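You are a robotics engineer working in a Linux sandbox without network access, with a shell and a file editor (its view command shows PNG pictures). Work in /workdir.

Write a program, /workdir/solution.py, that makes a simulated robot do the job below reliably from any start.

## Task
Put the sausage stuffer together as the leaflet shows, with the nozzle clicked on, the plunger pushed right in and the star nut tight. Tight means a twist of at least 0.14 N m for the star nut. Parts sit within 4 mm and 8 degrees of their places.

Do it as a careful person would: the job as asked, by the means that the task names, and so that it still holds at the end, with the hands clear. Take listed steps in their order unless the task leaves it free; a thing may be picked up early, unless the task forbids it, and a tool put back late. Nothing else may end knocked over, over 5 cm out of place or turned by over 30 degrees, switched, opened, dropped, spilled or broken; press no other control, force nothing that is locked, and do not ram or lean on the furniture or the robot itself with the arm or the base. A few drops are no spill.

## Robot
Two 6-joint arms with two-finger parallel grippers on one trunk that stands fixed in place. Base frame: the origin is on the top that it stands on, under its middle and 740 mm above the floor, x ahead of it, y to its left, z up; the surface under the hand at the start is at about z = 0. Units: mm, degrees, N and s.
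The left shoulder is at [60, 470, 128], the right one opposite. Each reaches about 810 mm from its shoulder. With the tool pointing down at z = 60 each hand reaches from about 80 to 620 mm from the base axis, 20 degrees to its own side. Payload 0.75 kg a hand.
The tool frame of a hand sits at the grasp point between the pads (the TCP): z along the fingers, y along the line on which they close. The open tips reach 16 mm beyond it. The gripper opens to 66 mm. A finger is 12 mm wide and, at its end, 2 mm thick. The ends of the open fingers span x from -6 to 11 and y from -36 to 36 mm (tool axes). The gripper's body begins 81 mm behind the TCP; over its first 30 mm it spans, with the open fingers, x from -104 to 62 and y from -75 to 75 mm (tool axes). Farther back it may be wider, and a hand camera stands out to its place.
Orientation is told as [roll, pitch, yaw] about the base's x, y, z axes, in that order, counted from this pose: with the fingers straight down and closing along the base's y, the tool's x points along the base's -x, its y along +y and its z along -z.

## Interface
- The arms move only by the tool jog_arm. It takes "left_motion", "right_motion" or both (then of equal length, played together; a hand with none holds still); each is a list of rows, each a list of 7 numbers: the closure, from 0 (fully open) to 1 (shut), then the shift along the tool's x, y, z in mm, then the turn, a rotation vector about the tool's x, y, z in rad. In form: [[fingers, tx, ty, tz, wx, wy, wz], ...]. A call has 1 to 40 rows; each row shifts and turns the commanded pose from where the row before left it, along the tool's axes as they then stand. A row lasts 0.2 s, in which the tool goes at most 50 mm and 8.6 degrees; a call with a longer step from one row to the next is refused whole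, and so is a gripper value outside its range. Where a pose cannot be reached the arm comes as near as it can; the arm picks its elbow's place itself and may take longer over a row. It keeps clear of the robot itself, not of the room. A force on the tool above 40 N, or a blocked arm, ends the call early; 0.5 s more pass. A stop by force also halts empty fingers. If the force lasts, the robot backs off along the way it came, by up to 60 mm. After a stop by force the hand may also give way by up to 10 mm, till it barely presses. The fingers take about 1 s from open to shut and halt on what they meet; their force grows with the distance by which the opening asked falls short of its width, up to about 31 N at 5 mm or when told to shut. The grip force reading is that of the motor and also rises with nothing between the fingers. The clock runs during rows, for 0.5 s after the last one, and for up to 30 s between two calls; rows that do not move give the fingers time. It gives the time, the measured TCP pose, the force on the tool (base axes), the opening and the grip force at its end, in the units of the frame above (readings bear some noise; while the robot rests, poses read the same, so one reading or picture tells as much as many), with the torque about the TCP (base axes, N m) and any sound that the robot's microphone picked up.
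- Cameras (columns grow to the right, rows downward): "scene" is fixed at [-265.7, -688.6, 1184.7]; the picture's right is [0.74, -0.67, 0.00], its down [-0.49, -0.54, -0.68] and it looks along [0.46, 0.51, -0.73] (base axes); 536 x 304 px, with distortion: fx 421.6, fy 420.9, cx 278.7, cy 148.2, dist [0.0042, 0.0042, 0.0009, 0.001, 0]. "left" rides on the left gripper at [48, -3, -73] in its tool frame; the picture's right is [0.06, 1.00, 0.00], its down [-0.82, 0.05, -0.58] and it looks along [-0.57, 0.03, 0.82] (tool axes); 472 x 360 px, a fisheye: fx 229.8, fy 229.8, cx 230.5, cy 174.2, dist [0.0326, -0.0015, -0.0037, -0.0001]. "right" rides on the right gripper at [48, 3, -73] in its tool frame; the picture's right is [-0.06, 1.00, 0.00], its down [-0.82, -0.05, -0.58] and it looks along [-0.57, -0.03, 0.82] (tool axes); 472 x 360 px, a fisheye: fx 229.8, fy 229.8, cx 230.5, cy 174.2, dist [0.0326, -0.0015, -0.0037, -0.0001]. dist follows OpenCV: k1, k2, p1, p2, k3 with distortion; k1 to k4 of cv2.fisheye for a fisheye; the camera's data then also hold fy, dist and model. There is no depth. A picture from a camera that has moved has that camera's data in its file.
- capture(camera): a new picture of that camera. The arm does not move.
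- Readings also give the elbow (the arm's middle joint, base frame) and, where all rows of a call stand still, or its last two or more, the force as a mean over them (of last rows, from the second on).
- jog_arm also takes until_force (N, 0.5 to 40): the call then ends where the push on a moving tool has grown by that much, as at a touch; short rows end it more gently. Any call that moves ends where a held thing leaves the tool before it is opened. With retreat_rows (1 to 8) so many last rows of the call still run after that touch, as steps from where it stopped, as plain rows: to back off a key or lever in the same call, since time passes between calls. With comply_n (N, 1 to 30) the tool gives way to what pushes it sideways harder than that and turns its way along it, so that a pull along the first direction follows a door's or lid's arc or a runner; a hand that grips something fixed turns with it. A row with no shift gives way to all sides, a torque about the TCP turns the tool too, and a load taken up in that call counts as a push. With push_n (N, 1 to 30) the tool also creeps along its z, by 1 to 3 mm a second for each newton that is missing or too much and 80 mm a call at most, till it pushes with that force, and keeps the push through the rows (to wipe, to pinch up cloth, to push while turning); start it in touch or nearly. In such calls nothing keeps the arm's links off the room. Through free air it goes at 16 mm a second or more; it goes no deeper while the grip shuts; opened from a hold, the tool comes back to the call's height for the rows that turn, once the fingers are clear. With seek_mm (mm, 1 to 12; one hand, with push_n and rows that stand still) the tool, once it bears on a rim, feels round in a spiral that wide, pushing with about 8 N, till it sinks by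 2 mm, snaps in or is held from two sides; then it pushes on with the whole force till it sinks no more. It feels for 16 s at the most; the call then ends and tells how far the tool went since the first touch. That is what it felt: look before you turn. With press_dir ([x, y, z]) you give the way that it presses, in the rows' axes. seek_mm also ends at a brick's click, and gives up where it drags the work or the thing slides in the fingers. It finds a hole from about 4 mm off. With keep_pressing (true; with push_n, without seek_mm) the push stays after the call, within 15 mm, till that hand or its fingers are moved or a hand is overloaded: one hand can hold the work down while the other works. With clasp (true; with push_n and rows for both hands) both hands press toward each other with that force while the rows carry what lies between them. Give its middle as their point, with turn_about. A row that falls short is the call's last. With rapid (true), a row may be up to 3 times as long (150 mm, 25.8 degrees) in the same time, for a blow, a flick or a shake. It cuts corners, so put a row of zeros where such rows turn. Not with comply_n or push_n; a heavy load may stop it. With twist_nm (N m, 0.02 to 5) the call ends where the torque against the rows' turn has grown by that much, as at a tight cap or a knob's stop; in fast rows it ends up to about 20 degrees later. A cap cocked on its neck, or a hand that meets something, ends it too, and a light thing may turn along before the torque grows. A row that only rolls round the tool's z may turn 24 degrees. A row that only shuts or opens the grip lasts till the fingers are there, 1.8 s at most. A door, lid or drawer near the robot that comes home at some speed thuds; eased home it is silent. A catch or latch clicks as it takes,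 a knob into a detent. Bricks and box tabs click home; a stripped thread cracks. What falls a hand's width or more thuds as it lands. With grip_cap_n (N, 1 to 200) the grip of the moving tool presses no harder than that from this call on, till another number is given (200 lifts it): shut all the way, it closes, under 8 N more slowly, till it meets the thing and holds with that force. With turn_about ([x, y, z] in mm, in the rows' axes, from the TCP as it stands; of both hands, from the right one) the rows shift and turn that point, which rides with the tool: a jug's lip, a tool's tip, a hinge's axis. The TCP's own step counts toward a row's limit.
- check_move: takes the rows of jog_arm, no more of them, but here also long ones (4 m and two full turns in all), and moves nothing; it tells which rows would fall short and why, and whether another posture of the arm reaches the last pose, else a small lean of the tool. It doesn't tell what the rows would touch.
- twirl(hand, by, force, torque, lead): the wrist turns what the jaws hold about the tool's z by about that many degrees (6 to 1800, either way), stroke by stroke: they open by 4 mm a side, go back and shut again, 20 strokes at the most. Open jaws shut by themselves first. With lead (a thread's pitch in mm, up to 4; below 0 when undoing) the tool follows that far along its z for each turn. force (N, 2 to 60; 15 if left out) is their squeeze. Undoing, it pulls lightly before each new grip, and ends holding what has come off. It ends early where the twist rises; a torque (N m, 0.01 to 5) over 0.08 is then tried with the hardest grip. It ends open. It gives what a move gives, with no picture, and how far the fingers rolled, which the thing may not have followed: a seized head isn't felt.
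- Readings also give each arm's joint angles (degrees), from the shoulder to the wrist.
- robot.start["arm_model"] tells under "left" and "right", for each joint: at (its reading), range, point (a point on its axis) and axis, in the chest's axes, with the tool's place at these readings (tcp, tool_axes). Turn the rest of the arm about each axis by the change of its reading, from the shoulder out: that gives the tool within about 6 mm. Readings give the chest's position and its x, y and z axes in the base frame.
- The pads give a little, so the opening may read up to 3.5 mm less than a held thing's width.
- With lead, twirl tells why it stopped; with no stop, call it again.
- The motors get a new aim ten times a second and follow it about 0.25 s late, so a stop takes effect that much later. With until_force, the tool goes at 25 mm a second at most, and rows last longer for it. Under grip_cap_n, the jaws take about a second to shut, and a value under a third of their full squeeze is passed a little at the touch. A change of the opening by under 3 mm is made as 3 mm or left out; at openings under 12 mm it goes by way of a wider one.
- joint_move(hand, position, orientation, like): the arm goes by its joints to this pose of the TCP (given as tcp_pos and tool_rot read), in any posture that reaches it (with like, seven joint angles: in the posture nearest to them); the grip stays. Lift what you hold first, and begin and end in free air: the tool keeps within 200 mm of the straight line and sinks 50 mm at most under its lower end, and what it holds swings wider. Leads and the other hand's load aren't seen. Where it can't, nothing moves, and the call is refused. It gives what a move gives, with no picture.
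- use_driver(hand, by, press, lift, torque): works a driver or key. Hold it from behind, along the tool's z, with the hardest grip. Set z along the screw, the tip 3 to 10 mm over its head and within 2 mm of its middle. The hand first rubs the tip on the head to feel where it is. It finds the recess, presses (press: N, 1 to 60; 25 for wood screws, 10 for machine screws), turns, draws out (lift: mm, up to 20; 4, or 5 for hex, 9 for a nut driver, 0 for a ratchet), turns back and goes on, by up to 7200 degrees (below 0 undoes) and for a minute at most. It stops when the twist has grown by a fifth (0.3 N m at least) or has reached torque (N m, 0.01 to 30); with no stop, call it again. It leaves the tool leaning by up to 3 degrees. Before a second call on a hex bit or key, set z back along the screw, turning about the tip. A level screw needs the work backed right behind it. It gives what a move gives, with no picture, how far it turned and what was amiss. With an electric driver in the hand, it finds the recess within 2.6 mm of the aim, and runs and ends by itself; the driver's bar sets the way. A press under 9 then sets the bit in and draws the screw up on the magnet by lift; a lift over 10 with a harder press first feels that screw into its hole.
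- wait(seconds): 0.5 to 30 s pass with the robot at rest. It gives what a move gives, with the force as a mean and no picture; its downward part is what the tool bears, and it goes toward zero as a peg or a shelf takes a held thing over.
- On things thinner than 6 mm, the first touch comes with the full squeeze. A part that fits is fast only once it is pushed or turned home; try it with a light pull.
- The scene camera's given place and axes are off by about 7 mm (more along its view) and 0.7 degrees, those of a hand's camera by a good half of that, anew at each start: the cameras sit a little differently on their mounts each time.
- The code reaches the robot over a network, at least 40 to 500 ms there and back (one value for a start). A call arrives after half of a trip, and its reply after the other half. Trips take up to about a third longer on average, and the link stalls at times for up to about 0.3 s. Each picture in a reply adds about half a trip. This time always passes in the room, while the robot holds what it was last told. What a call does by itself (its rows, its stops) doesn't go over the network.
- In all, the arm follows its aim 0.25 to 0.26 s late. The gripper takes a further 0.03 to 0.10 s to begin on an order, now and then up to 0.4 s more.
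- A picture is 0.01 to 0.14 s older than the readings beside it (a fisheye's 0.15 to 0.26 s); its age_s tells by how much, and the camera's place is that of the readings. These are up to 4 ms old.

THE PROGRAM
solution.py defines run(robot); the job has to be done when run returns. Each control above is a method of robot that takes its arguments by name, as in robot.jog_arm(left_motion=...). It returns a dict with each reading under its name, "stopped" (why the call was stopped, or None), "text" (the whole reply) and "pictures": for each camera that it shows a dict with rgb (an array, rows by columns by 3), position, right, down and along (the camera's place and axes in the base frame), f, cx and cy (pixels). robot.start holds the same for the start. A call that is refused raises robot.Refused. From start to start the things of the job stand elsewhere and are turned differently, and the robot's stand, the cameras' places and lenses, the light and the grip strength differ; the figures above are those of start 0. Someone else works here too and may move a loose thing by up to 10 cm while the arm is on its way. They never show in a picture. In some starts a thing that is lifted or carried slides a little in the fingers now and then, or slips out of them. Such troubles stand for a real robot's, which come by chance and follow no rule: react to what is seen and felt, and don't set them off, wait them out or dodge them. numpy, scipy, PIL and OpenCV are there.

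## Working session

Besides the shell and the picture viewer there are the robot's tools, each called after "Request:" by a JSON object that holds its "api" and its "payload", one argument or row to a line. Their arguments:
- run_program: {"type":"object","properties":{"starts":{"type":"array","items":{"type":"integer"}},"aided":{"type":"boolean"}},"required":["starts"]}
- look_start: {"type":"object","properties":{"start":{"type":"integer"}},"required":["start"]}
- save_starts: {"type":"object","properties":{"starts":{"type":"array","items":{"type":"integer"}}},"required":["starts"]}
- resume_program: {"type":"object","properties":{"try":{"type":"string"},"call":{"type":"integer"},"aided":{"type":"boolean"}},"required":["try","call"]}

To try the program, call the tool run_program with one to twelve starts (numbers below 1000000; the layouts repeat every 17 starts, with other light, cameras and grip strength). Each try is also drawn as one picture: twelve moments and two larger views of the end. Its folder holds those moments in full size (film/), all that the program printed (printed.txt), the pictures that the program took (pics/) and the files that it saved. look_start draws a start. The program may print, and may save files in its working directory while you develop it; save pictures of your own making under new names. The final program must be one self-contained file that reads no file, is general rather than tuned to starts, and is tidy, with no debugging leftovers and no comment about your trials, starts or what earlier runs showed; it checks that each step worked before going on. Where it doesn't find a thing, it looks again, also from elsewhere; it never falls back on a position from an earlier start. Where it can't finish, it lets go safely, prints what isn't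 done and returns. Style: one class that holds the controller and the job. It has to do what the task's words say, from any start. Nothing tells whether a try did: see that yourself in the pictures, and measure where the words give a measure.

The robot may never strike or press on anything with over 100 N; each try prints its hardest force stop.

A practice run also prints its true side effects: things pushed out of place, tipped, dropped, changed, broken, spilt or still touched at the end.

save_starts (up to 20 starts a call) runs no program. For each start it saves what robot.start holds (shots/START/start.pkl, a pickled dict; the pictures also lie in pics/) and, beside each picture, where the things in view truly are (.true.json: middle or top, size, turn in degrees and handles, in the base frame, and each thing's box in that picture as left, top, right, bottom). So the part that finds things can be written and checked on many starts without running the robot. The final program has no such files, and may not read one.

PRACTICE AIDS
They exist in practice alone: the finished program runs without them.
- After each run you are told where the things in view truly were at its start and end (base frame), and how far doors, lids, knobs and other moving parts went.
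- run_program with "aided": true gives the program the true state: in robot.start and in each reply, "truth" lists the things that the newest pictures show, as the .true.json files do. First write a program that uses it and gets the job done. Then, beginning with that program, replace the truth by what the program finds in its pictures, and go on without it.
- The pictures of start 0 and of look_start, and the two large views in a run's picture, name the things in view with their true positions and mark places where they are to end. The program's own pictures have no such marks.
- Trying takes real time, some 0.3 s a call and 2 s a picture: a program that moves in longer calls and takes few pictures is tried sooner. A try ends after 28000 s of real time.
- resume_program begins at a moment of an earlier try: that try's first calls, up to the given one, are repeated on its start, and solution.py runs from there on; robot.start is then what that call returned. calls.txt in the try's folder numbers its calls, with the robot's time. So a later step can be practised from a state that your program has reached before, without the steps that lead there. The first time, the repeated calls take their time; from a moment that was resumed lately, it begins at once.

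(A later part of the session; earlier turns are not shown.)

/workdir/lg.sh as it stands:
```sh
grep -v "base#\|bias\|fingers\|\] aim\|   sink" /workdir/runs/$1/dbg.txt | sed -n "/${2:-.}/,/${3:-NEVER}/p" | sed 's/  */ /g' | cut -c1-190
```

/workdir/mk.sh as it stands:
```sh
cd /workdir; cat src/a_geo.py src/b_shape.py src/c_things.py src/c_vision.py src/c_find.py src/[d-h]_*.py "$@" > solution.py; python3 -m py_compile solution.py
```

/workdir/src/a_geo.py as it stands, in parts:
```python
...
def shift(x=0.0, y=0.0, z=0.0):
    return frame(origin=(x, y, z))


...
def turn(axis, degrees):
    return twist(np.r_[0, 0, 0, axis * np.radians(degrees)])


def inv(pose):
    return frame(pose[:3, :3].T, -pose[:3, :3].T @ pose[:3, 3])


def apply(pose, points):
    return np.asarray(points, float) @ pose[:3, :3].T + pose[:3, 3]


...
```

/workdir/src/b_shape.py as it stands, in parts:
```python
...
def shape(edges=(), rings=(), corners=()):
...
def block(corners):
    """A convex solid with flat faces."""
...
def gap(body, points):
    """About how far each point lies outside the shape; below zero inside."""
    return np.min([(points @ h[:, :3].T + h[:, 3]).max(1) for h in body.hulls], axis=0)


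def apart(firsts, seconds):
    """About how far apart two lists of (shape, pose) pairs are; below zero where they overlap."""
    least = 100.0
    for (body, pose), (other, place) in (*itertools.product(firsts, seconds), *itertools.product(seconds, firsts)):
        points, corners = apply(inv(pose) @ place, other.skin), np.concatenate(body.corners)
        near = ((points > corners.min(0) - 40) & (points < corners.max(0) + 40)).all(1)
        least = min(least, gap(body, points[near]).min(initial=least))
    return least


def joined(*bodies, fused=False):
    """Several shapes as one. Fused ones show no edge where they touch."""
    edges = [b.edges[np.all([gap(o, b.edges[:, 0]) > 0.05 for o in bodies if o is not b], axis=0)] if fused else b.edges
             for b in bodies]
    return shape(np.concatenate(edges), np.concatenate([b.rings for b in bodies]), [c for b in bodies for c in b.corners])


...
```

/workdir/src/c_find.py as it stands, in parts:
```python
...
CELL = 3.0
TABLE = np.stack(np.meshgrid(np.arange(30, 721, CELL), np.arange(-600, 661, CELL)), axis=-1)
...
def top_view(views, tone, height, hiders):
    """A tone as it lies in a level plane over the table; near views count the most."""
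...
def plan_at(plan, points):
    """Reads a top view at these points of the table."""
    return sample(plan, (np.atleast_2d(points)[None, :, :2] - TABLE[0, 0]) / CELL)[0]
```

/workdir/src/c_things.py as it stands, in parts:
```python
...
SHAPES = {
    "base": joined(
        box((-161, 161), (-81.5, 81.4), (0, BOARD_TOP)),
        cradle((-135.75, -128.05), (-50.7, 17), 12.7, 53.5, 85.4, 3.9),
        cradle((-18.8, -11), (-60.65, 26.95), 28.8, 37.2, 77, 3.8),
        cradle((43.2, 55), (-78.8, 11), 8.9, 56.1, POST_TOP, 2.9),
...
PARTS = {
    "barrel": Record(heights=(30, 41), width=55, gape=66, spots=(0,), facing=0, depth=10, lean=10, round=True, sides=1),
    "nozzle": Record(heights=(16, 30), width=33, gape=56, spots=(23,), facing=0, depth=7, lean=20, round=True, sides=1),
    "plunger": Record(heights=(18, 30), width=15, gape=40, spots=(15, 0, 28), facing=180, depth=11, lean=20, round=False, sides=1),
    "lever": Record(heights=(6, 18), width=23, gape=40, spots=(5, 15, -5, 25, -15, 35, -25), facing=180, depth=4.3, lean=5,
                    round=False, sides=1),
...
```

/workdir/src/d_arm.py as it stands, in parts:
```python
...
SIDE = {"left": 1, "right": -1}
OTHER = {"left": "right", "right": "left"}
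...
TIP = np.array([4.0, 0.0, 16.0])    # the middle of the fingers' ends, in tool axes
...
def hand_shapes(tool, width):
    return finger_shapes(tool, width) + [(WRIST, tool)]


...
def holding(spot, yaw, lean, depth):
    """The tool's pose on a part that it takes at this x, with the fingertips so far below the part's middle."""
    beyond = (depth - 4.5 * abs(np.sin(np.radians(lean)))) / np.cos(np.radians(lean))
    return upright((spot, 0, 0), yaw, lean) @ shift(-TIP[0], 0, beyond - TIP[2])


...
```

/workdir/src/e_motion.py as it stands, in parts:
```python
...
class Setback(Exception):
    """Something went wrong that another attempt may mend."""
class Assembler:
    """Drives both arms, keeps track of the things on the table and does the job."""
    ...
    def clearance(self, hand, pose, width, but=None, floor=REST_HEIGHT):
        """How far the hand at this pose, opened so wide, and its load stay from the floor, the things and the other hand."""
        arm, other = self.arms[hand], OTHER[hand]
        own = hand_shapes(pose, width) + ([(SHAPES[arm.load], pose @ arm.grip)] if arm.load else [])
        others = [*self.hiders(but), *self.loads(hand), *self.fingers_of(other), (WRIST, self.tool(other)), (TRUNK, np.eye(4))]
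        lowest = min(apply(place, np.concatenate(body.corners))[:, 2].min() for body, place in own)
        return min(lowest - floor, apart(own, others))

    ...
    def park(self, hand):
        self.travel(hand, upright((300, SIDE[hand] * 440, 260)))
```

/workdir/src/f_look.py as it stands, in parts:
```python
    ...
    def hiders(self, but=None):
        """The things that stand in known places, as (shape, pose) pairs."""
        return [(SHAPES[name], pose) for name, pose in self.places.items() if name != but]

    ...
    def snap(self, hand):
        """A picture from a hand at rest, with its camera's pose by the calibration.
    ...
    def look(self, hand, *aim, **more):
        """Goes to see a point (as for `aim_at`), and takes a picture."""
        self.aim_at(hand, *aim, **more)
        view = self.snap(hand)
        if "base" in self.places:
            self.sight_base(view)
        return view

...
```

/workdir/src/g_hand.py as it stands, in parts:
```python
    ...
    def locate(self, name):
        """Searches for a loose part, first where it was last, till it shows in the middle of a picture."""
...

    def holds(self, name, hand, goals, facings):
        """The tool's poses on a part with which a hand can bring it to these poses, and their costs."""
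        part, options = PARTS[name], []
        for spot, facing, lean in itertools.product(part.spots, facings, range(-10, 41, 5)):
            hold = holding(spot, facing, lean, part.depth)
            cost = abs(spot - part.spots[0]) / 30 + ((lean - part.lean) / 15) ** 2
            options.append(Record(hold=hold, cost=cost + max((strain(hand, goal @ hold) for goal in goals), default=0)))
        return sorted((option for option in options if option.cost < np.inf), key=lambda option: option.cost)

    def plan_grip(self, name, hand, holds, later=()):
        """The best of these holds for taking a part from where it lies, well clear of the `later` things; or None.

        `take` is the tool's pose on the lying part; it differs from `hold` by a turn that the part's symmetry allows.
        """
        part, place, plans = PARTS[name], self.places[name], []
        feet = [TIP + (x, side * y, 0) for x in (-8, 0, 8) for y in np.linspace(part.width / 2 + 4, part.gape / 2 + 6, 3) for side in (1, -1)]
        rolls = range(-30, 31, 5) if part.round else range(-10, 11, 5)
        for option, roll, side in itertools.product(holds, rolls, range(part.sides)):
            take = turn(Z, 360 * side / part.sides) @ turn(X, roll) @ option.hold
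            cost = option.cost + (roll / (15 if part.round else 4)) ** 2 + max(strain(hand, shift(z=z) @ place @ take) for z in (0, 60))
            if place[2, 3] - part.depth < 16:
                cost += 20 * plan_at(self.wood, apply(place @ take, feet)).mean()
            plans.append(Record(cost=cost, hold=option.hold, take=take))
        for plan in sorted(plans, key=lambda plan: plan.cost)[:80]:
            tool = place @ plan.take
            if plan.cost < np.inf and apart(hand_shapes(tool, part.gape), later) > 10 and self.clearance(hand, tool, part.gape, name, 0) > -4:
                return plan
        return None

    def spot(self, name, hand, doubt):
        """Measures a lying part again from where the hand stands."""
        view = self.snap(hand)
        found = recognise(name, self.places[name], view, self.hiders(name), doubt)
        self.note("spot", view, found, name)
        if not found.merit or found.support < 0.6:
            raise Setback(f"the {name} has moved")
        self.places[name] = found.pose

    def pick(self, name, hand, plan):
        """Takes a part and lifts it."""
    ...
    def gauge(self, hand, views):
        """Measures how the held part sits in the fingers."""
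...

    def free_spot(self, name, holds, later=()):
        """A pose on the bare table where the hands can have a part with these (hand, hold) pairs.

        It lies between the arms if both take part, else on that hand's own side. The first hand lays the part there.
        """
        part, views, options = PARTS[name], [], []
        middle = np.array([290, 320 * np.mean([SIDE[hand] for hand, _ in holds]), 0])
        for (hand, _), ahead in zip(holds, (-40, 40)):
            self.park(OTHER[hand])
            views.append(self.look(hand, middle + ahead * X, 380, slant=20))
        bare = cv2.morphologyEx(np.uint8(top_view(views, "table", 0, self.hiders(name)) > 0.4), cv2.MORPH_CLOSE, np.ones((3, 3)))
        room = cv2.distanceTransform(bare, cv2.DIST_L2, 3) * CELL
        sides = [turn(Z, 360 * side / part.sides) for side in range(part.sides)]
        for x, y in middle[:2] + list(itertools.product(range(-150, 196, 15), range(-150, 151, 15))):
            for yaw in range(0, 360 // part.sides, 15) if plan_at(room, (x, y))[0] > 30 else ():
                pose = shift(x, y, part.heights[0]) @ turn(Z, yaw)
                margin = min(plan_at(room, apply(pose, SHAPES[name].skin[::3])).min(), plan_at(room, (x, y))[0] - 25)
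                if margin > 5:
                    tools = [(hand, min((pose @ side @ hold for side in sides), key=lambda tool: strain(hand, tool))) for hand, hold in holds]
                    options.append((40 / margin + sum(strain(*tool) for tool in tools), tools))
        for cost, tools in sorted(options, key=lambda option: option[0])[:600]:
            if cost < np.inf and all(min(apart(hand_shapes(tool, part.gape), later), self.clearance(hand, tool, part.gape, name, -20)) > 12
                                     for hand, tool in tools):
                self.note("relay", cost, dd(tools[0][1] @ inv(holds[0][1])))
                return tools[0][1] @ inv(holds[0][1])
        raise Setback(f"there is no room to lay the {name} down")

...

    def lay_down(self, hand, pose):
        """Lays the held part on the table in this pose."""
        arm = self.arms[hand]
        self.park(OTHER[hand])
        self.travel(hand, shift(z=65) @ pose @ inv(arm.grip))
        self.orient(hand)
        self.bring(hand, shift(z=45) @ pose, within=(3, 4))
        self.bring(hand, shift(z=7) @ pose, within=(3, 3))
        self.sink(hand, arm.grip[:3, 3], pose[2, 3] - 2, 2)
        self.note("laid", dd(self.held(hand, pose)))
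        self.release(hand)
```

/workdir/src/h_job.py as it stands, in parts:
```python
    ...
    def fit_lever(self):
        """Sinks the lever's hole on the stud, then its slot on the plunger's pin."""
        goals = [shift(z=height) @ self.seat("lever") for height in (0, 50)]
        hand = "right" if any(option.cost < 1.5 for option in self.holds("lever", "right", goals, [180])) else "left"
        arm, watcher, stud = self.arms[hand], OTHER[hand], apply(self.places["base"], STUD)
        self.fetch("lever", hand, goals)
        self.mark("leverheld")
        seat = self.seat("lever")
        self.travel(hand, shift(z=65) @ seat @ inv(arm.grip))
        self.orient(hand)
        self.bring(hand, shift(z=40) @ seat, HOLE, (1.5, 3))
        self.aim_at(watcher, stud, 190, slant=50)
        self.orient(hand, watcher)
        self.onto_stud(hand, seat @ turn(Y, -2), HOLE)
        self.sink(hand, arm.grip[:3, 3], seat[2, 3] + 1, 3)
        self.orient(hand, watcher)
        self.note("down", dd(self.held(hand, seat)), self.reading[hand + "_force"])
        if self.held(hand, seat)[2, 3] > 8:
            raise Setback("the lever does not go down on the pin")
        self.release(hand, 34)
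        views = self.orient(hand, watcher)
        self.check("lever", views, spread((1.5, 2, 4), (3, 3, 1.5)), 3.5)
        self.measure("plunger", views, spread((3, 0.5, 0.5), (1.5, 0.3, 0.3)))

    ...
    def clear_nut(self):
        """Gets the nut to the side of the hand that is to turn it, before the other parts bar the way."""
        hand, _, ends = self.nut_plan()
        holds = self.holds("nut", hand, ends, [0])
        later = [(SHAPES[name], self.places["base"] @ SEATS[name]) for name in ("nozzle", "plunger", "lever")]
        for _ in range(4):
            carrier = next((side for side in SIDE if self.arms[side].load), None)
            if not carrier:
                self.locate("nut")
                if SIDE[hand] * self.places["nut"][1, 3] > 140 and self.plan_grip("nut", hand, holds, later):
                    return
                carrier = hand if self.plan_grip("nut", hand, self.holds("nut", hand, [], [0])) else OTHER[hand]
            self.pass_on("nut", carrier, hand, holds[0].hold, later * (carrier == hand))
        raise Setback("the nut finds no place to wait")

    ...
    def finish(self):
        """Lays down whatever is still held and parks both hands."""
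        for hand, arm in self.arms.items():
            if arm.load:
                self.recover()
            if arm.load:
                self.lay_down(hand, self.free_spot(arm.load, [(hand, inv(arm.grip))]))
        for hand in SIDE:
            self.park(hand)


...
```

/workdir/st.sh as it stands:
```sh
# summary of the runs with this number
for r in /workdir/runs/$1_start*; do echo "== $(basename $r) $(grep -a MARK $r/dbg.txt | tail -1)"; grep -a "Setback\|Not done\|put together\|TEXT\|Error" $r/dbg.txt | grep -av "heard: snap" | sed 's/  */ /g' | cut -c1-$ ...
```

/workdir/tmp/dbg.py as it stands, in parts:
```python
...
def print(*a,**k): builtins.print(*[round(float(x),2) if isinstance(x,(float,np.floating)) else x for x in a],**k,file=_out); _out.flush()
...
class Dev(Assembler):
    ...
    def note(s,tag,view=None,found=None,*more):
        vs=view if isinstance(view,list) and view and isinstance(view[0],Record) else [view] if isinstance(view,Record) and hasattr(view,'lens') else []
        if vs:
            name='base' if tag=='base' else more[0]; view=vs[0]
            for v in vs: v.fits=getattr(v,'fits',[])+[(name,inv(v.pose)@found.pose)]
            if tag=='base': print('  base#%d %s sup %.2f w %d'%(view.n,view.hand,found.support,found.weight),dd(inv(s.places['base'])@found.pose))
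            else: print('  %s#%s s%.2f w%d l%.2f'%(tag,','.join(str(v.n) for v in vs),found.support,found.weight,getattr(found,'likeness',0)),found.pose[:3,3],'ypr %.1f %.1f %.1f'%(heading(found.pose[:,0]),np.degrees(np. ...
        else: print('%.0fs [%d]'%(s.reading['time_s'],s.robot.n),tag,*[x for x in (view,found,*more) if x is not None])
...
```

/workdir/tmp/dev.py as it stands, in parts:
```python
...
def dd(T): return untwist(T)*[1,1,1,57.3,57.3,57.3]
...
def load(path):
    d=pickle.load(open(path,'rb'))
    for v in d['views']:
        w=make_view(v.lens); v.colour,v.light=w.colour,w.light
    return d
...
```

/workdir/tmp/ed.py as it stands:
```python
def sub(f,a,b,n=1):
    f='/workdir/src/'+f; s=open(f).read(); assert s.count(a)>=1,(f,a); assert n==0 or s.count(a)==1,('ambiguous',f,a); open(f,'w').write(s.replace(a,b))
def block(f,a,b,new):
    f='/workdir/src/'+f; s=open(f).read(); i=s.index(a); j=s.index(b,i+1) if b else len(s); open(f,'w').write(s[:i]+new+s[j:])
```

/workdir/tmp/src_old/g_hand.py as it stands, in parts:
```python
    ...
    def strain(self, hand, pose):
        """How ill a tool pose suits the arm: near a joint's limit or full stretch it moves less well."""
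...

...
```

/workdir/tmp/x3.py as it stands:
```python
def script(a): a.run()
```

```bash
cd /workdir; python3 - <<'E'
exec(open('/workdir/tmp/ed.py').read())
block('b_shape.py','def apart(','def joined(','''def apart(firsts, seconds):
    """About how far apart two lists of (shape, pose) pairs are, up to 40 mm; below zero where they overlap."""
    least = 40.0
    for (body, pose), (other, place) in (*itertools.product(firsts, seconds), *itertools.product(seconds, firsts)):
        points, corners = apply(inv(pose) @ place, other.skin), np.concatenate(body.corners)
        near = ((points > corners.min(0) - least) & (points < corners.max(0) + least)).all(1)
        if near.any():
            least = max(0.0, min(least, gap(body, points[near]).min()))
    return least


'''.replace("least = max(0.0, min(least, gap(body, points[near]).min()))","least = min(least, gap(body, points[near]).min())").replace("corners.min(0) - least","corners.min(0) - max(least, 0)").replace("corners.max(0) + least","corners.max(0) + max(least, 0)"))
block('g_hand.py','    def holds(','    def spot(','''    def holds(self, name, hand, goals=()):
        """The tool's poses on a part with which a hand can bring it to these poses, the best first."""
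        part, options = PARTS[name], []
        facings = [part.facing] if goals or part.sides > 1 else [0, 180]
        for spot, facing, lean in itertools.product(part.spots, facings, range(-10, 41, 5)):
            hold = holding(spot, facing, lean, part.depth)
            cost = abs(spot - part.spots[0]) / 30 + ((lean - part.lean) / 15) ** 2
            options.append(Record(hold=hold, cost=cost + max((strain(hand, goal @ hold) for goal in goals), default=0)))
        return sorted((option for option in options if option.cost < np.inf), key=lambda option: option.cost)

    def grips(self, name, hand, place, holds, rolls=(0,)):
        """The ways in which a hand reaches a part at this place with these holds, the best first.

        `take` is the tool's pose on the lying part; it differs from `hold` by a turn that the part's symmetry allows.
        """
        part, plans = PARTS[name], []
        for option, roll, side in itertools.product(holds, rolls, range(part.sides)):
            take = turn(Z, 360 * side / part.sides) @ turn(X, roll) @ option.hold
            cost = option.cost + (roll / (15 if part.round else 4)) ** 2 + max(strain(hand, shift(z=z) @ place @ take) for z in (0, 60))
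            if cost < np.inf:
                plans.append(Record(cost=cost, hold=option.hold, take=take, tool=place @ take))
        return sorted(plans, key=lambda plan: plan.cost)

    def first_clear(self, name, hand, plans, least, later=()):
        """The first of these grips that leaves the hand so many mm of room, and more toward the `later` things; or None."""
        gape = PARTS[name].gape
        return next((plan for plan in plans if apart(hand_shapes(plan.tool, gape), later) > least + 12
                     and self.clearance(hand, plan.tool, gape, name, min(-least - 4, 0)) > least), None)

    def plan_grip(self, name, hand, holds, later=()):
        """The best way to take a part from where it lies with one of these holds, or None."""
        part, place = PARTS[name], self.places[name]
        plans = self.grips(name, hand, place, holds, range(-30, 31, 5) if part.round else range(-10, 11, 5))
        feet = [TIP + (x, side * y, 0) for x in (-8, 0, 8) for y in np.linspace(part.width / 2 + 4, part.gape / 2 + 6, 3) for side in (1, -1)]
        if place[2, 3] - part.depth < 16:
            plans.sort(key=lambda plan: plan.cost + 20 * plan_at(self.wood, apply(plan.tool, feet)).mean())
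        return self.first_clear(name, hand, plans[:80], 6, later) or self.first_clear(name, hand, plans[:80], -4, later)

''')
block('g_hand.py','    def free_spot','    def lay_down','''    def bare_poses(self, name, hands):
        """Poses for a part on the bare table, with their margins: between the arms for two hands, else on the hand's own side."""
        part, views, poses = PARTS[name], [], []
        middle = np.array([290, 320 * np.mean([SIDE[hand] for hand in hands]), 0])
        for hand, ahead in zip(hands, (-40, 40)):
            self.park(OTHER[hand])
            views.append(self.look(hand, middle + ahead * X, 380, slant=20))
        bare = cv2.morphologyEx(np.uint8(top_view(views, "table", 0, self.hiders(name)) > 0.4), cv2.MORPH_CLOSE, np.ones((3, 3)))
        room = cv2.distanceTransform(bare, cv2.DIST_L2, 3) * CELL
        for x, y in middle[:2] + list(itertools.product(range(-165, 166, 15), range(-150, 151, 15))):
            for yaw in range(0, 360 // part.sides, 15) if plan_at(room, (x, y))[0] > 30 else ():
                pose = shift(x, y, part.heights[0]) @ turn(Z, yaw)
                poses.append((pose, min(plan_at(room, apply(pose, SHAPES[name].skin[::3])).min(), plan_at(room, (x, y))[0] - 25)))
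        return [(pose, margin) for pose, margin in poses if margin > 5]

    def free_spot(self, name, giver, gives, taker, takes, later=()):
        """The giver's grip on a part at a free spot, where the taker can have it with one of its holds."""
        poses, options = self.bare_poses(name, (giver, taker)), []
        for k in np.random.default_rng(0).permutation(len(poses))[:2400 // PARTS[name].sides]:
            pose, margin = poses[k]
            given = self.grips(name, giver, pose, gives)
            taken = given and self.grips(name, taker, pose, takes)
            if taken:
                options.append((40 / margin + given[0].cost + taken[0].cost, given[:15], taken[:15]))
        for least in (9, 0):
            for cost, given, taken in sorted(options, key=lambda option: option[0])[:120]:
                plan = self.first_clear(name, giver, given, least)
                if plan and self.first_clear(name, taker, taken, least, later):
                    self.note("relay", cost, least, dd(plan.tool @ inv(plan.hold)), dd(plan.hold))
                    return plan
        raise Setback(f"there is no room to lay the {name} down")

    def fetch(self, name, hand, goals):
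        """Gets a part into a hand, so that it can bring it to these poses; if need be, the other hand passes it on."""
        arm, other, holds = self.arms[hand], OTHER[hand], self.holds(name, hand, goals)
        if not holds:
            raise Setback(f"the place of the {name} is out of reach")
        if arm.load:
            self.park(other)
            self.gauge(hand, [self.snap(hand)])
            if max(strain(hand, goal @ inv(arm.grip)) for goal in goals) < np.inf:
                return
            self.pass_on(name, hand, hand, holds)
        for _ in range(3):
            if not self.arms[other].load:
                self.locate(name)
                plan = self.plan_grip(name, hand, holds)
                if plan and plan.cost < holds[0].cost + 10:
                    return self.pick(name, hand, plan)
            self.pass_on(name, other, hand, holds)
        raise Setback(f"the {name} cannot be passed on")

    def pass_on(self, name, hand, taker, holds, later=()):
        """Lays a part on a free spot of the table, where the taker can have it with one of these holds."""
        arm = self.arms[hand]
        if arm.load:
            plans = [Record(hold=inv(arm.grip), cost=0.0)]
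        else:
            options = sorted(self.holds(name, hand), key=lambda option: (self.plan_grip(name, hand, [option]) or Record(cost=np.inf)).cost)
            plans = [plan for plan in (self.plan_grip(name, hand, [option]) for option in options[:8]) if plan]
        if not plans:
            raise Setback(f"the {name} lies out of reach")
        spot = self.free_spot(name, hand, plans, taker, holds[:8], later)
        if not arm.load:
            self.pick(name, hand, next(plan for plan in plans if plan.hold is spot.hold))
        self.lay_down(hand, spot.tool @ inv(spot.hold))

''')
sub('g_hand.py','''            options = sorted(self.holds(name, hand), key=lambda option: (self.plan_grip(name, hand, [option]) or Record(cost=np.inf)).cost)
            plans = [plan for plan in (self.plan_grip(name, hand, [option]) for option in options[:8]) if plan]
''','''            plans = filter(None, (self.plan_grip(name, hand, [option]) for option in self.holds(name, hand)))
            plans = sorted(plans, key=lambda plan: plan.cost)[:10]
''')
sub('g_hand.py','''        if place[2, 3] - part.depth < 16:
            plans.sort(key=lambda plan: plan.cost + 20 * plan_at(self.wood, apply(plan.tool, feet)).mean())
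        return self.first_clear(name, hand, plans[:80], 6, later) or self.first_clear(name, hand, plans[:80], -4, later)
''','''        for plan in plans if place[2, 3] - part.depth < 16 else ():
            plan.cost += 20 * plan_at(self.wood, apply(plan.tool, feet)).mean()
        plans = sorted(plans, key=lambda plan: plan.cost)[:80]
        return self.first_clear(name, hand, plans[:30], 6, later) or self.first_clear(name, hand, plans, -4, later)
''')
sub('g_hand.py','and self.clearance(hand, plan.tool, gape, name, min(-least - 4, 0)) > least), None)','and self.clearance(hand, plan.tool, gape, name, -least - 2) > least), None)')
sub('h_job.py','self.holds("lever", "right", goals, [180])','self.holds("lever", "right", goals)')
sub('h_job.py','self.holds("nut", hand, ends, [0])','self.holds("nut", hand, ends)',0)
sub('h_job.py','self.holds("nut", hand, [], [0])','self.holds("nut", hand)',0)
sub('h_job.py','self.pass_on("nut", carrier, hand, holds[0].hold, later * (carrier == hand))','''self.pass_on("nut", carrier, hand, *((holds, later) if carrier == hand else (self.holds("nut", hand),)))''')
sub('h_job.py','''                self.lay_down(hand, self.free_spot(arm.load, [(hand, inv(arm.grip))]))''','''                self.pass_on(arm.load, hand, hand, self.holds(arm.load, hand))''')
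E
cat > tmp/w2.py <<'E'
exec(open('/workdir/tmp/dev.py').read())
for r in sys.argv[1:]:
    d=load(f'/workdir/runs/{r}/log.pkl'); vs=d['views'][-2:]
    a=Assembler.__new__(Assembler); a.places=d['places']; a.arms=d['arms']; a.reading=d['calls'][-1][3]; a.note=print; a.wood=np.zeros(TABLE.shape[:2],np.float32)
    it=iter(vs); a.park=lambda h:None; a.look=lambda *x,**k:next(it); a.pick=lambda n,h,p:print('pick',p.cost,dd(p.hold),dd(p.take)); a.lay_down=lambda h,p:print('lay',dd(p))
    t=time.time()
    try: a.pass_on('nut','left','right',a.holds('nut','right'))
    except Setback as e: print(e)
    print(time.time()-t)
E
python3 tmp/w2.py 026_start15 026_start4
```

```text
relay 3.6462529777622423 9 [ 155.    -30.     11.      0.      0.   -165.01] [ -1.69   0.    13.09   0.   155.01   0.  ]
pick 0.44444445 [ -1.69   0.    13.09   0.   155.01   0.  ] [  0.85   1.47  13.09 142.53  82.29 -31.6 ]
lay [ 155.    -30.     11.      0.      0.   -165.01]
8.710385799407959
relay 3.293020236406347 9 [ 155.     30.     11.      0.     -0.   -135.01] [ -1.69   0.    13.09   0.   155.01   0.  ]
pick 0.44444445 [ -1.69   0.    13.09   0.   155.01   0.  ] [  0.85   1.47  13.09 142.53  82.29 -31.6 ]
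lay [ 155.     30.     11.      0.     -0.   -135.01]
11.572625398635864
```

```bash
cd /workdir; python3 - <<'E'
exec(open('/workdir/tmp/ed.py').read())
sub('g_hand.py','name, -least - 2) > least','name, -least - 4) > least')
E
sh mk.sh tmp/dbg.py tmp/x3.py; sh lg.sh 026_start2 "MARK survey" "MARK fit_barrel" | head -50; sh lg.sh 026_start2 "MARK plungerheld" "MARK fit_plunger";  sh lg.sh 026_start2 "MARK fit_lever" "MARK nutheld"; free -m
```

```text
MARK survey call 66 t=120
 located#20 s0.68 w130 l0.87 [193.4 251.5 41.8] ypr -59.6 0.3 -0.0 barrel
138s [69] plan 0.71 [ 4. 0. 6. 0. 180. 0.] [ 4. 0. 6. 0. 180. 0.]
 spot#21 s0.69 w184 l0.78 [193.8 251.3 42.1] ypr -59.6 0.0 -0.0 barrel
 spot#22 s0.70 w209 l0.85 [193.6 251.2 42.1] ypr -59.6 0.3 0.0 barrel
 spot#23 s0.69 w210 l0.87 [193.5 251.5 42.2] ypr -59.6 -0.0 -0.1 barrel
166s [95] shut 54.9 24.5 [-0.4 -0. -1.1 0. -0.3 0. ]
 gauge#24 s0.76 w218 l0.00 [192.7 252.4 100.4] ypr -59.3 -0.1 0.1 barrel 54.9 [-0.1 -0.5 -0.1 -0. -0.1 -0. ]
 gauge#25 s0.77 w221 l0.00 [424.6 212.7 141.4] ypr -89.6 -0.3 -0.1 barrel 54.9 [-0.1 0. 0.7 0. 0.5 0.2]
180s [104] bring [ 0.4 -0.3 -1.3 -0.4 -0.1 0.2] [ 0.4 -0.3 -1.3] [0.9, -1.2, -0.9]
189s [115] bring [-0.1 -0.1 0.2 -0. 0.1 0.1] [-0.1 -0.2 0.2] [6.6, -4.6, -2.8]
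 gauge#26 s0.78 w225 l0.00 [421.4 215.3 98.9] ypr -90.0 0.2 -0.1 barrel 54.9 [ 0.5 0.5 -0.4 -0.1 -0.5 -0.1]
192s [118] down [-0.4 -0.9 30.4 0.3 -0.1 -0. ] [6.0, -6.1, -1.8]
 gauge#27 s0.79 w226 l0.00 [419.9 217.9 91.7] ypr -89.9 -0.3 0.1 barrel 54.9 [-0.3 -0. -0.3 0. -0.1 0. ]
197s [125] down [-0.2 -1.4 24. 0.1 0.3 0.1] [0.0, -2.1, 0.7]
Setback while seating the barrel: the barrel's collar rests on the cradle
 gauge#28 s0.78 w225 l0.00 [419.3 218. 162. ] ypr -90.3 -0.0 0.7 barrel 54.9 [ 0.3 0.1 0.2 0. -0.1 0. ]
 gauge#29 s0.80 w229 l0.00 [421.8 214.5 147. ] ypr -90.0 0.2 0.6 barrel 54.9 [ 0. -0.6 -0.2 0. 0. 0. ]
210s [136] bring [ 1.4 -0.1 -0.3 -0.2 -0.1 0. ] [ 1.4 -0.1 -0.3] [1.1, -0.3, 1.0]
216s [143] bring [ 0.1 -0.5 -2. -0.5 0.5 0.2] [ 0.1 -0.7 -1.5] [-1.7, 1.5, -4.9]
 gauge#30 s0.79 w226 l0.00 [421.1 215.5 97.3] ypr -89.9 -0.6 -0.4 barrel 54.9 [-0.2 0.7 0.4 0. -0.1 -0.1]
218s [146] down [-0. -1. 27.7 -0.5 0.3 -0.5] [6.9, -4.4, -2.6]
 gauge#31 s0.79 w228 l0.00 [419.4 217.3 87. ] ypr -90.7 -1.2 -1.3 barrel 54.9 [ 0.4 -0.2 -0.3 0. 0.2 0. ]
224s [154] down [ 0.3 -1.9 19.2 -1.3 1.2 -0.6] [-0.5, -2.4, 0.9]
226s [155] down [ 1. 0.1 17.3 -0.6 0.4 -0. ] [7.2, -5.0, -2.4]
227s [156] down [ 1.4 0.4 7.7 -0.3 0.1 0. ] [1.3, -0.5, 0.3]
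 gauge#32 s0.81 w222 l0.00 [421. 218. 68.4] ypr -90.1 -0.3 -1.0 barrel 54.8 [-0.3 -0.2 0. 0. -0.4 0.1]
232s [162] down [-0.4 -0.3 0.7 -1. 0.3 -0.1] [-4.1, 1.6, 3.8]
 part#33 s0.81 w212 l0.00 [421.4 217.9 68.2] ypr -90.2 -0.2 -1.0 barrel [-0.3 0.1 0.4 -1. 0.2 -0.1]
MARK fit_barrel call 168 t=240
MARK plungerheld call 290 t=423
 gauge#55 s0.84 w69 l0.00 [421.8 26.2 139.4] ypr -90.3 -0.3 0.2 plunger 15.1 [ 0. -0.4 -0.4 -0. -0. -0. ]
434s [296] bring [-0.5 -0.7 -0.8 0.2 -0.2 0.4] [-0.5 -0.7 -0.8] [0.2, 1.4, 1.7]
 gauge#56,57 s0.67 w124 l0.00 [419.9 27.3 109.5] ypr -89.7 0.4 -0.0 plunger 15.1 [-3. -0.2 -0.2 -0.1 -0.3 0. ]
445s [307] bring [ 0.1 0.5 0.4 -0.4 -0.3 0.4] [0.1 0.1 0. ] [-3.1, -2.3, 0.3]
459s [324] bring [-0.8 -0.1 -1.8 -0.2 -0.1 0.5] [-0.8 -0.9 -2. ] [2.3, 5.3, 1.8]
 gauge#58,59 s0.72 w101 l0.00 [421.6 27.9 68.3] ypr -90.1 0.2 -1.2 plunger 15.1 [-1.7 0.1 -0.1 -0.1 1. -0.1]
470s [338] bring [-0.9 0.3 0.4 -0.2 0.3 -0. ] [-0.9 0.4 0.9] [1.3, 2.7, -0.8]
 gauge#60,61 s0.73 w112 l0.00 [421.4 27.5 71. ] ypr -90.2 -0.9 -1.9 plunger 15.1 [-2.1 0. 0.9 -1.7 2.7 -0.3]
475s [345] enter 2 [-2.7 1.5 -0.8 -0. 0.1 0.3] [-2.7 1. -0.5] [2.5, 3.1, 1.0]
478s [348] enter 5 [-3.8 0.4 -1.3 -0.1 -0.2 -0.6] [-3.8 1.5 -1.7] [-2.6, -1.3, -1.0]
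480s [351] enter 8 [-8. 0.1 0.8 0.4 0.3 -0.9] [-8. 1.8 1.4] [-1.0, 0.3, -1.4]
482s [354] enter 11 [-9.4 0.1 1.2 0.5 0.5 -0.9] [-9.4 1.9 2.2] [-1.9, -1.3, -2.3]
485s [357] enter 14 [-12.6 -0.6 0.3 1.1 0.8 -1.6] [-12.6 2.4 1.8] [-0.5, 0.6, -0.6]
486s [358] slide 20 [-19.7 0.7 -0.4 -0.1 -0. -0.3] [-6.8, -6.7, -1.0]
487s [359] slide 29 [-29.9 1.2 -0.2 -0.1 -0. -0.1] [-7.0, -8.1, -1.6]
489s [360] slide 40 [-40.5 0.9 0.3 -0.1 0. -0.1] [-6.7, -8.3, -0.2]
 gauge#62,63 s0.88 w69 l0.00 [420.7 63.3 67.7] ypr -89.9 -1.0 1.0 plunger 15.1 [ 0.8 -0.1 0.6 0.5 1. 0.1]
491s [364] in [-38.7 -0.2 0.4 1.1 1. 0.1] [-7.4, -6.8, 0.3]
MARK fit_plunger call 368 t=499
MARK fit_lever call 580 t=761
 located#100 s0.90 w29 l0.98 [158.6 151.6 11.4] ypr -13.1 0.1 -0.0 nut
772s [585] plan 2.1 [ -2.9 0. 13.1 0. 150. 0. ] [ 2.9 -0. 13.1 -173.9 0. 46.6]
 spot#101 s0.77 w54 l1.00 [157.8 150.8 10.2] ypr -13.3 -0.3 0.4 nut
 spot#102 s0.10 w9 l0.00 [160.2 147.7 9.3] ypr -17.0 2.3 1.5 nut
Setback while starting the nut: the nut has moved
 located#103 s0.75 w23 l0.97 [141.2 99.6 10.9] ypr -7.6 0.1 -0.1 nut
 located#104 s0.69 w24 l0.99 [140.8 101.4 11.1] ypr -10.8 0.1 -0.0 nut
813s [608] plan 2.16 [ -2.9 0. 13.1 0. 150. 0. ] [ 1.5 2.6 13.1 139.3 80.4 -37.3]
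 spot#105 s0.76 w52 l1.00 [141. 98.7 10. ] ypr -12.6 -0.0 -0.8 nut
 spot#106 s0.76 w65 l1.00 [140.5 98.4 9.4] ypr -14.6 -0.7 -0.9 nut
 spot#107 s0.73 w85 l1.00 [140.8 98.4 10.2] ypr -14.1 -0.6 -1.0 nut
830s [622] shut 31.0 25.5 [ 0.6 -0.1 -0.4 -0.3 -0.2 -0.2]
 gauge#108 s0.70 w50 l0.00 [140.1 99.4 67.6] ypr -134.7 1.5 -0.0 nut 31.0 [ 0.2 0.2 0.3 -0.1 -0.4 -0.1]
MARK nutheld call 625 t=834
               total        used        free      shared  buff/cache   available
Mem:            3984         365        3389          13         452        3619
Swap:              0           0           0
```

Request:
{"api": "run_program", "payload": {
  "starts": [15,4,5,13,7,9],
  "aided": true
}}

```text
start 15: the program ran to its end; ended at 1646 s after 893 calls; force stops 0; side effects: none; picture: runs/027_start15/film.png
truly, at the start (base frame, mm): stuffer barrel middle [192.0, 80.0, 42.0], turned -22.0 degrees; plunger middle [120.0, -192.0, 33.0], turned -66.0 degrees; stuffer lever middle [467.0, -201.0, 6.0], turned 87.0 degrees; sausage nozzle middle [136.0, 237.0, 30.0], turned -80.0 degrees; star nut middle [440.0, 162.0, 11.0], turned 42.0 degrees; barrel rest middle [189.0, 83.0, 15.0], turned -112.0 degrees; leaflet middle [601.0, 15.0, 133.0], turned -90.0 degrees; plunger rest middle [116.0, -185.0, 14.0], turned -66.0 degrees; nozzle rest middle [138.0, 232.0, 13.0], turned -60.0 degrees; lever rest middle [380.0, -390.0, 8.0], turned 180.0 degrees
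truly, at the end (base frame, mm): stuffer barrel middle [321.0, 19.0, 68.0], turned -1.0 degrees; plunger middle [320.0, -42.0, 68.0], turned -90.0 degrees; stuffer lever middle [300.0, -121.0, 78.0], turned 144.0 degrees; sausage nozzle middle [321.0, 126.0, 70.0], turned -11.0 degrees; star nut middle [390.0, -185.0, 93.0], turned -149.0 degrees; lever rest middle [380.0, -390.0, 8.0], turned 180.0 degrees; nozzle rest middle [138.0, 231.0, 13.0], turned -63.0 degrees; meat basin middle [580.0, 480.0, 36.0], turned -90.0 degrees; plunger rest middle [114.0, -186.0, 14.0], turned -67.0 degrees

start 4: the program ran to its end; ended at 644 s after 346 calls; force stops 0; side effects: none; picture: runs/027_start4/film.png
truly, at the start (base frame, mm): stuffer barrel middle [100.0, 159.0, 42.0], turned 22.0 degrees; plunger middle [123.0, -172.0, 33.0], turned -117.0 degrees; stuffer lever middle [394.0, -205.0, 6.0], turned -175.0 degrees; sausage nozzle middle [195.0, 370.0, 30.0], turned -108.0 degrees; star nut middle [376.0, 300.0, 11.0], turned 18.0 degrees; nozzle rest middle [195.0, 364.0, 13.0], turned -88.0 degrees; leaflet middle [608.0, 157.0, 133.0], turned -90.0 degrees; barrel rest middle [96.0, 159.0, 15.0], turned -68.0 degrees; lever rest middle [380.0, -290.0, 8.0], turned 180.0 degrees
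truly, at the end (base frame, mm): stuffer barrel middle [319.0, 117.0, 68.0], turned -179.0 degrees; plunger middle [123.0, -172.0, 33.0], turned -117.0 degrees; stuffer lever middle [394.0, -205.0, 6.0], turned -175.0 degrees; sausage nozzle middle [317.0, 225.0, 70.0], turned -160.0 degrees; star nut middle [284.0, -387.0, 11.0], turned -83.0 degrees; nozzle rest middle [191.0, 362.0, 13.0], turned -98.0 degrees; lever rest middle [380.0, -290.0, 8.0], turned 180.0 degrees; meat basin middle [580.0, 580.0, 36.0], turned -90.0 degrees; plunger rest middle [126.0, -165.0, 14.0], turned -117.0 degrees; barrel rest middle [96.0, 159.0, 15.0], turned -68.0 degrees

start 5: the program ran to its end; ended at 1332 s after 863 calls; force stops 0; side effects: none; picture: runs/027_start5/film.png
truly, at the start (base frame, mm): stuffer barrel middle [147.0, 215.0, 42.0], turned 33.0 degrees; plunger middle [250.0, -101.0, 33.0], turned -94.0 degrees; stuffer lever middle [415.0, -196.0, 8.0], turned 88.0 degrees; sausage nozzle middle [243.0, 424.0, 30.0], turned -145.0 degrees; star nut middle [377.0, 412.0, 11.0], turned -124.0 degrees; nozzle rest middle [239.0, 419.0, 13.0], turned -125.0 degrees; leaflet middle [589.0, 257.0, 133.0], turned -82.0 degrees; meat basin middle [630.0, 630.0, 36.0], turned -90.0 degrees; barrel rest middle [143.0, 215.0, 15.0], turned -57.0 degrees; lever rest middle [430.0, -240.0, 8.0], turned -180.0 degrees
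truly, at the end (base frame, mm): stuffer barrel middle [370.0, 169.0, 68.0], turned 179.0 degrees; plunger middle [370.0, 109.0, 68.0], turned -90.0 degrees; stuffer lever middle [351.0, 31.0, 78.0], turned 144.0 degrees; sausage nozzle middle [370.0, 275.0, 68.0], turned -178.0 degrees; star nut middle [440.0, -35.0, 93.0], turned -83.0 degrees; nozzle rest middle [239.0, 419.0, 13.0], turned -125.0 degrees; lever rest middle [430.0, -240.0, 8.0], turned -180.0 degrees; barrel rest middle [143.0, 215.0, 15.0], turned -57.0 degrees; leaflet middle [589.0, 257.0, 133.0], turned -82.0 degrees; plunger rest middle [248.0, -94.0, 14.0], turned -94.0 degrees

start 13: the program ran to its end; ended at 1324 s after 857 calls; force stops 0; side effects: none; picture: runs/027_start13/film.png
truly, at the start (base frame, mm): stuffer barrel middle [168.0, 149.0, 42.0], turned 14.0 degrees; plunger middle [204.0, -159.0, 33.0], turned -117.0 degrees; stuffer lever middle [454.0, -303.0, 8.0], turned -104.0 degrees; sausage nozzle middle [329.0, 360.0, 30.0], turned -129.0 degrees; star nut middle [366.0, 203.0, 11.0], turned 171.0 degrees; barrel rest middle [164.0, 150.0, 15.0], turned -76.0 degrees; nozzle rest middle [327.0, 355.0, 13.0], turned -109.0 degrees; plunger rest middle [208.0, -152.0, 14.0], turned -117.0 degrees; leaflet middle [617.0, 65.0, 133.0], turned -96.0 degrees; lever rest middle [418.0, -291.0, 8.0], turned 172.0 degrees
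truly, at the end (base frame, mm): stuffer barrel middle [369.0, 69.0, 68.0], turned -179.0 degrees; plunger middle [370.0, 7.0, 68.0], turned -90.0 degrees; stuffer lever middle [351.0, -71.0, 78.0], turned 144.0 degrees; sausage nozzle middle [369.0, 175.0, 68.0], turned -179.0 degrees; star nut middle [440.0, -135.0, 93.0], turned -87.0 degrees; nozzle rest middle [327.0, 355.0, 13.0], turned -109.0 degrees; lever rest middle [418.0, -291.0, 8.0], turned 172.0 degrees; plunger rest middle [206.0, -151.0, 14.0], turned -118.0 degrees; barrel rest middle [164.0, 150.0, 15.0], turned -76.0 degrees; meat basin middle [630.0, 530.0, 36.0], turned -90.0 degrees

start 7: the program ran to its end; ended at 1252 s after 806 calls; force stops 0; side effects: none; picture: runs/027_start7/film.png
truly, at the start (base frame, mm): stuffer barrel middle [227.0, 212.0, 42.0], turned 33.0 degrees; plunger middle [199.0, -20.0, 33.0], turned -66.0 degrees; stuffer lever middle [431.0, -126.0, 6.0], turned -136.0 degrees; sausage nozzle middle [463.0, 399.0, 30.0], turned -146.0 degrees; star nut middle [547.0, 420.0, 11.0], turned -43.0 degrees; nozzle rest middle [460.0, 395.0, 13.0], turned -126.0 degrees; barrel rest middle [223.0, 212.0, 15.0], turned -57.0 degrees
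truly, at the end (base frame, mm): stuffer barrel middle [420.0, 219.0, 68.0], turned -1.0 degrees; plunger middle [420.0, 159.0, 68.0], turned -90.0 degrees; stuffer lever middle [401.0, 81.0, 78.0], turned 144.0 degrees; sausage nozzle middle [419.0, 325.0, 68.0], turned -1.0 degrees; star nut middle [490.0, 15.0, 93.0], turned -39.0 degrees; nozzle rest middle [460.0, 395.0, 13.0], turned -126.0 degrees; barrel rest middle [224.0, 212.0, 15.0], turned -56.0 degrees; lever rest middle [485.0, -195.0, 8.0], turned -178.0 degrees

start 9: the program ran to its end; ended at 1425 s after 978 calls; force stops 0; side effects: none; picture: runs/027_start9/film.png
truly, at the start (base frame, mm): stuffer barrel middle [285.0, 239.0, 42.0], turned 5.0 degrees; plunger middle [244.0, -76.0, 33.0], turned -96.0 degrees; stuffer lever middle [491.0, -247.0, 18.0], turned 20.0 degrees; sausage nozzle middle [459.0, 365.0, 30.0], turned -113.0 degrees; star nut middle [473.0, 284.0, 11.0], turned -106.0 degrees; plunger rest middle [244.0, -68.0, 14.0], turned -96.0 degrees; barrel rest middle [281.0, 241.0, 15.0], turned -85.0 degrees; nozzle rest middle [459.0, 360.0, 13.0], turned -93.0 degrees; lever rest middle [467.0, -280.0, 8.0], turned -169.0 degrees; leaflet middle [682.0, 111.0, 133.0], turned -86.0 degrees
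truly, at the end (base frame, mm): stuffer barrel middle [420.0, 119.0, 68.0], turned -1.0 degrees; plunger middle [420.0, 58.0, 68.0], turned -90.0 degrees; stuffer lever middle [400.0, -20.0, 78.0], turned 143.0 degrees; sausage nozzle middle [420.0, 225.0, 68.0], turned -10.0 degrees; star nut middle [490.0, -85.0, 93.0], turned -29.0 degrees; nozzle rest middle [459.0, 360.0, 13.0], turned -93.0 degrees; barrel rest middle [281.0, 241.0, 15.0], turned -85.0 degrees; lever rest middle [467.0, -280.0, 8.0], turned -169.0 degrees
```

```bash
cd /workdir; sh st.sh 027 200; tail -qn1 runs/027*/dbg.txt
```

```text
== 027_start13 MARK tighten_nut call 856 t=1319
Setback while putting the lever on: the lever does not sit in its place
The stuffer is put together.
== 027_start15 MARK tighten_nut call 892 t=1640
Setback while clicking the nozzle on: the nozzle does not click on
Setback while putting the plunger in: the plunger has moved
Setback while putting the plunger in: the plunger has moved
The stuffer is put together.
== 027_start4 MARK check_nozzle call 301 t=565
Setback while clicking the nozzle on: the nozzle is not between the fingers
Setback while putting the plunger in: the plunger lies out of reach
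Setback while putting the plunger in: the plunger lies out of reach
Setback while putting the plunger in: the plunger lies out of reach
Setback while putting the plunger in: the plunger lies out of reach
Setback while putting the plunger in: the plunger lies out of reach
Setback while putting the plunger in: the plunger lies out of reach
Not done: putting the plunger in, pushing the plunger right in, putting the lever on, starting the nut, tightening the nut
== 027_start5 MARK tighten_nut call 862 t=1326
The stuffer is put together.
== 027_start7 MARK tighten_nut call 805 t=1246
Setback while tightening the nut: the nut has moved
Setback while tightening the nut: the nut has moved
Setback while tightening the nut: the nut has moved
The stuffer is put together.
== 027_start9 MARK tighten_nut call 977 t=1419
Setback while tightening the nut: the nut has moved
Setback while tightening the nut: the nut has moved
The stuffer is put together.
cpu 107.96 rss MB 456.16
cpu 108.89 rss MB 464.71
cpu 80.46 rss MB 458.59
cpu 106.94 rss MB 459.34
cpu 86.54 rss MB 463.32
cpu 115.54 rss MB 464.12
```

```bash
cd /workdir; python3 - <<'E'
import pickle
for s in (0,4,15):
    d=pickle.load(open(f'/workdir/shots/{s}/start.pkl','rb'))
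    for h in ('left','right'):
        m=d['arm_model'][h]
        print(s,h,[(j['range']) for j in m['joints']] if 'joints' in m else m)
E
grep -n "JOINT_RANGE" src/*.py tmp/src_old/*.py tmp/*.py | head -20
```

```text
0 left {'at': [50.11, 5.97, 0.0, 78.21, -0.03, 96.82, 49.92], 'range': [[-175.0, 175.0], [-104.0, 70.0], [0.0, 0.0], [2.0, 178.0], [-175.0, 175.0], [-105.0, 126.0], [-175.0, 175.0]], 'point': [[60.0, 470.0, -48.0], [60.0, 470.0, 0.0], [60.0, 470.0, 0.0], [118.0, 400.6, 292.2], [245.6, 247.9, 312.5], [309.4, 171.6, 322.6], [308.3, 173.0, 217.9]], 'axis': [[0.0, 0.0, -1.0], [0.7673, 0.6413, 0.0], [0.0, 0.0, 0.0], [0.7673, 0.6413, 0.0], [-0.638, 0.7633, -0.1013], [0.7673, 0.6413, 0.0005], [0.0108, -0.0137, 0.9998]], 'slides': [False, False, False, False, False, False, False], 'tcp': [307.3, 174.4, 122.9], 'tool_axes': [[-0.9999, 0.0025, 0.01], [0.0026, 0.9999, 0.0137], [-0.01, 0.0137, -0.9999]]}
0 right {'at': [53.25, 25.29, 0.0, 50.07, 0.0, 105.66, 53.02], 'range': [[-175.0, 175.0], [-104.0, 70.0], [0.0, 0.0], [2.0, 178.0], [-175.0, 175.0], [-105.0, 126.0], [-175.0, 175.0]], 'point': [[60.0, -470.0, -48.0], [60.0, -470.0, 0.0], [60.0, -470.0, 0.0], [168.9, -324.2, 245.8], [284.7, -169.1, 296.4], [342.6, -91.6, 321.7], [341.5, -93.1, 216.9]], 'axis': [[0.0, 0.0, 1.0], [-0.8012, 0.5983, 0.0], [0.0, 0.0, 0.0], [-0.8012, 0.5983, 0.0], [0.5789, 0.7752, 0.2528], [-0.8013, 0.5983, 0.0], [-0.0107, -0.0142, -0.9998]], 'slides': [False, False, False, False, False, False, False], 'tcp': [340.5, -94.4, 122.0], 'tool_axes': [[-0.9999, -0.0031, 0.0099], [-0.0033, 0.9999, -0.0142], [-0.0099, -0.0142, -0.9999]]}
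4 left {'at': [38.23, -2.82, 0.0, 88.83, 0.0, 94.85, 38.04], 'range': [[-175.0, 175.0], [-104.0, 70.0], [0.0, 0.0], [2.0, 178.0], [-175.0, 175.0], [-105.0, 126.0], [-175.0, 175.0]], 'point': [[60.0, 470.0, -48.0], [60.0, 470.0, 0.0], [60.0, 470.0, 0.0], [95.1, 442.3, 302.6], [251.8, 318.9, 316.5], [330.2, 257.1, 323.5], [329.0, 258.1, 218.8]], 'axis': [[0.0, 0.0, -1.0], [0.6189, 0.7855, 0.0], [0.0, 0.0, 0.0], [0.6189, 0.7855, 0.0], [-0.7836, 0.6174, -0.0696], [0.6189, 0.7855, 0.0], [0.0118, -0.0093, 0.9999]], 'slides': [False, False, False, False, False, False, False], 'tcp': [327.9, 259.0, 123.8], 'tool_axes': [[-0.9999, 0.0026, 0.011], [0.0027, 1.0, 0.0093], [-0.011, 0.0093, -0.9999]]}
4 right {'at': [-0.08, -19.07, 0.0, 90.89, -0.08, 108.88, -0.2], 'range': [[-175.0, 175.0], [-104.0, 70.0], [0.0, 0.0], [2.0, 178.0], [-175.0, 175.0], [-105.0, 126.0], [-175.0, 175.0]], 'point': [[60.0, -470.0, -48.0], [60.0, -470.0, 0.0], [60.0, -470.0, 0.0], [18.3, -469.9, 303.0], [208.3, -470.2, 365.4], [303.3, -470.4, 396.6], [302.0, -470.5, 291.9]], 'axis': [[0.0, 0.0, 1.0], [0.0015, 1.0, 0.0], [0.0, 0.0, 0.0], [0.0015, 1.0, 0.0], [0.9501, -0.0014, 0.3119], [0.0019, 1.0, -0.0012], [-0.0123, -0.0012, -0.9999]], 'slides': [False, False, False, False, False, False, False], 'tcp': [300.9, -470.6, 196.9], 'tool_axes': [[-0.9999, -0.0008, 0.0115], [-0.0008, 1.0, -0.0012], [-0.0115, -0.0012, -0.9999]]}
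15 left {'at': [60.19, 15.95, 0.0, 54.9, 0.04, 110.04, 59.9], 'range': [[-175.0, 175.0], [-104.0, 70.0], [0.0, 0.0], [2.0, 178.0], [-175.0, 175.0], [-105.0, 126.0], [-175.0, 175.0]], 'point': [[60.0, 470.0, -48.0], [60.0, 470.0, 0.0], [60.0, 470.0, 0.0], [129.4, 348.8, 272.1], [223.3, 184.8, 337.7], [270.3, 102.9, 370.5], [269.4, 104.3, 265.8]], 'axis': [[0.0, 0.0, -1.0], [0.8677, 0.4971, 0.0], [0.0, 0.0, 0.0], [0.8677, 0.4971, 0.0], [-0.4696, 0.8197, -0.328], [0.8678, 0.4969, -0.0006], [0.0082, -0.0132, 0.9999]], 'slides': [False, False, False, False, False, False, False], 'tcp': [268.7, 105.5, 170.8], 'tool_axes': [[-1.0, 0.0045, 0.0075], [0.0046, 0.9999, 0.0132], [-0.0074, 0.0132, -0.9999]]}
15 right {'at': [52.48, 20.53, 0.0, 57.41, 0.03, 102.9, 52.09], 'range': [[-175.0, 175.0], [-104.0, 70.0], [0.0, 0.0], [2.0, 178.0], [-175.0, 175.0], [-105.0, 126.0], [-175.0, 175.0]], 'point': [[60.0, -470.0, -48.0], [60.0, -470.0, 0.0], [60.0, -470.0, 0.0], [158.0, -342.3, 260.1], [277.2, -187.2, 301.9], [336.7, -109.6, 322.8], [335.7, -110.8, 218.0]], 'axis': [[0.0, 0.0, 1.0], [-0.7932, 0.609, 0.0], [0.0, 0.0, 0.0], [-0.7932, 0.609, 0.0], [0.5956, 0.7757, 0.2089], [-0.7932, 0.6089, 0.0005], [-0.0093, -0.0114, -0.9999]], 'slides': [False, False, False, False, False, False, False], 'tcp': [334.9, -111.9, 123.0], 'tool_axes': [[-0.9999, -0.0062, 0.0086], [-0.0063, 0.9999, -0.0113], [-0.0085, -0.0114, -0.9999]]}
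src/d_arm.py:9:JOINT_RANGE = np.array([[-60, -60, 22, -120, 12, -165], [73, 66, 143, 120, 122, 165]])
src/d_arm.py:51:    room = min((joints - JOINT_RANGE[0]).min(), (JOINT_RANGE[1] - joints).min())
src/d_arm.py:59:        if joints_for(hand, pose)[2] > JOINT_RANGE[0, 2] + 2:
tmp/src_old/d_arm.py:9:JOINT_RANGE = np.array([[-60, -60, 22, -120, 12, -165], [73, 66, 143, 120, 122, 165]])
tmp/src_old/d_arm.py:48:    return min((joints - JOINT_RANGE[0]).min(), (JOINT_RANGE[1] - joints).min())
```

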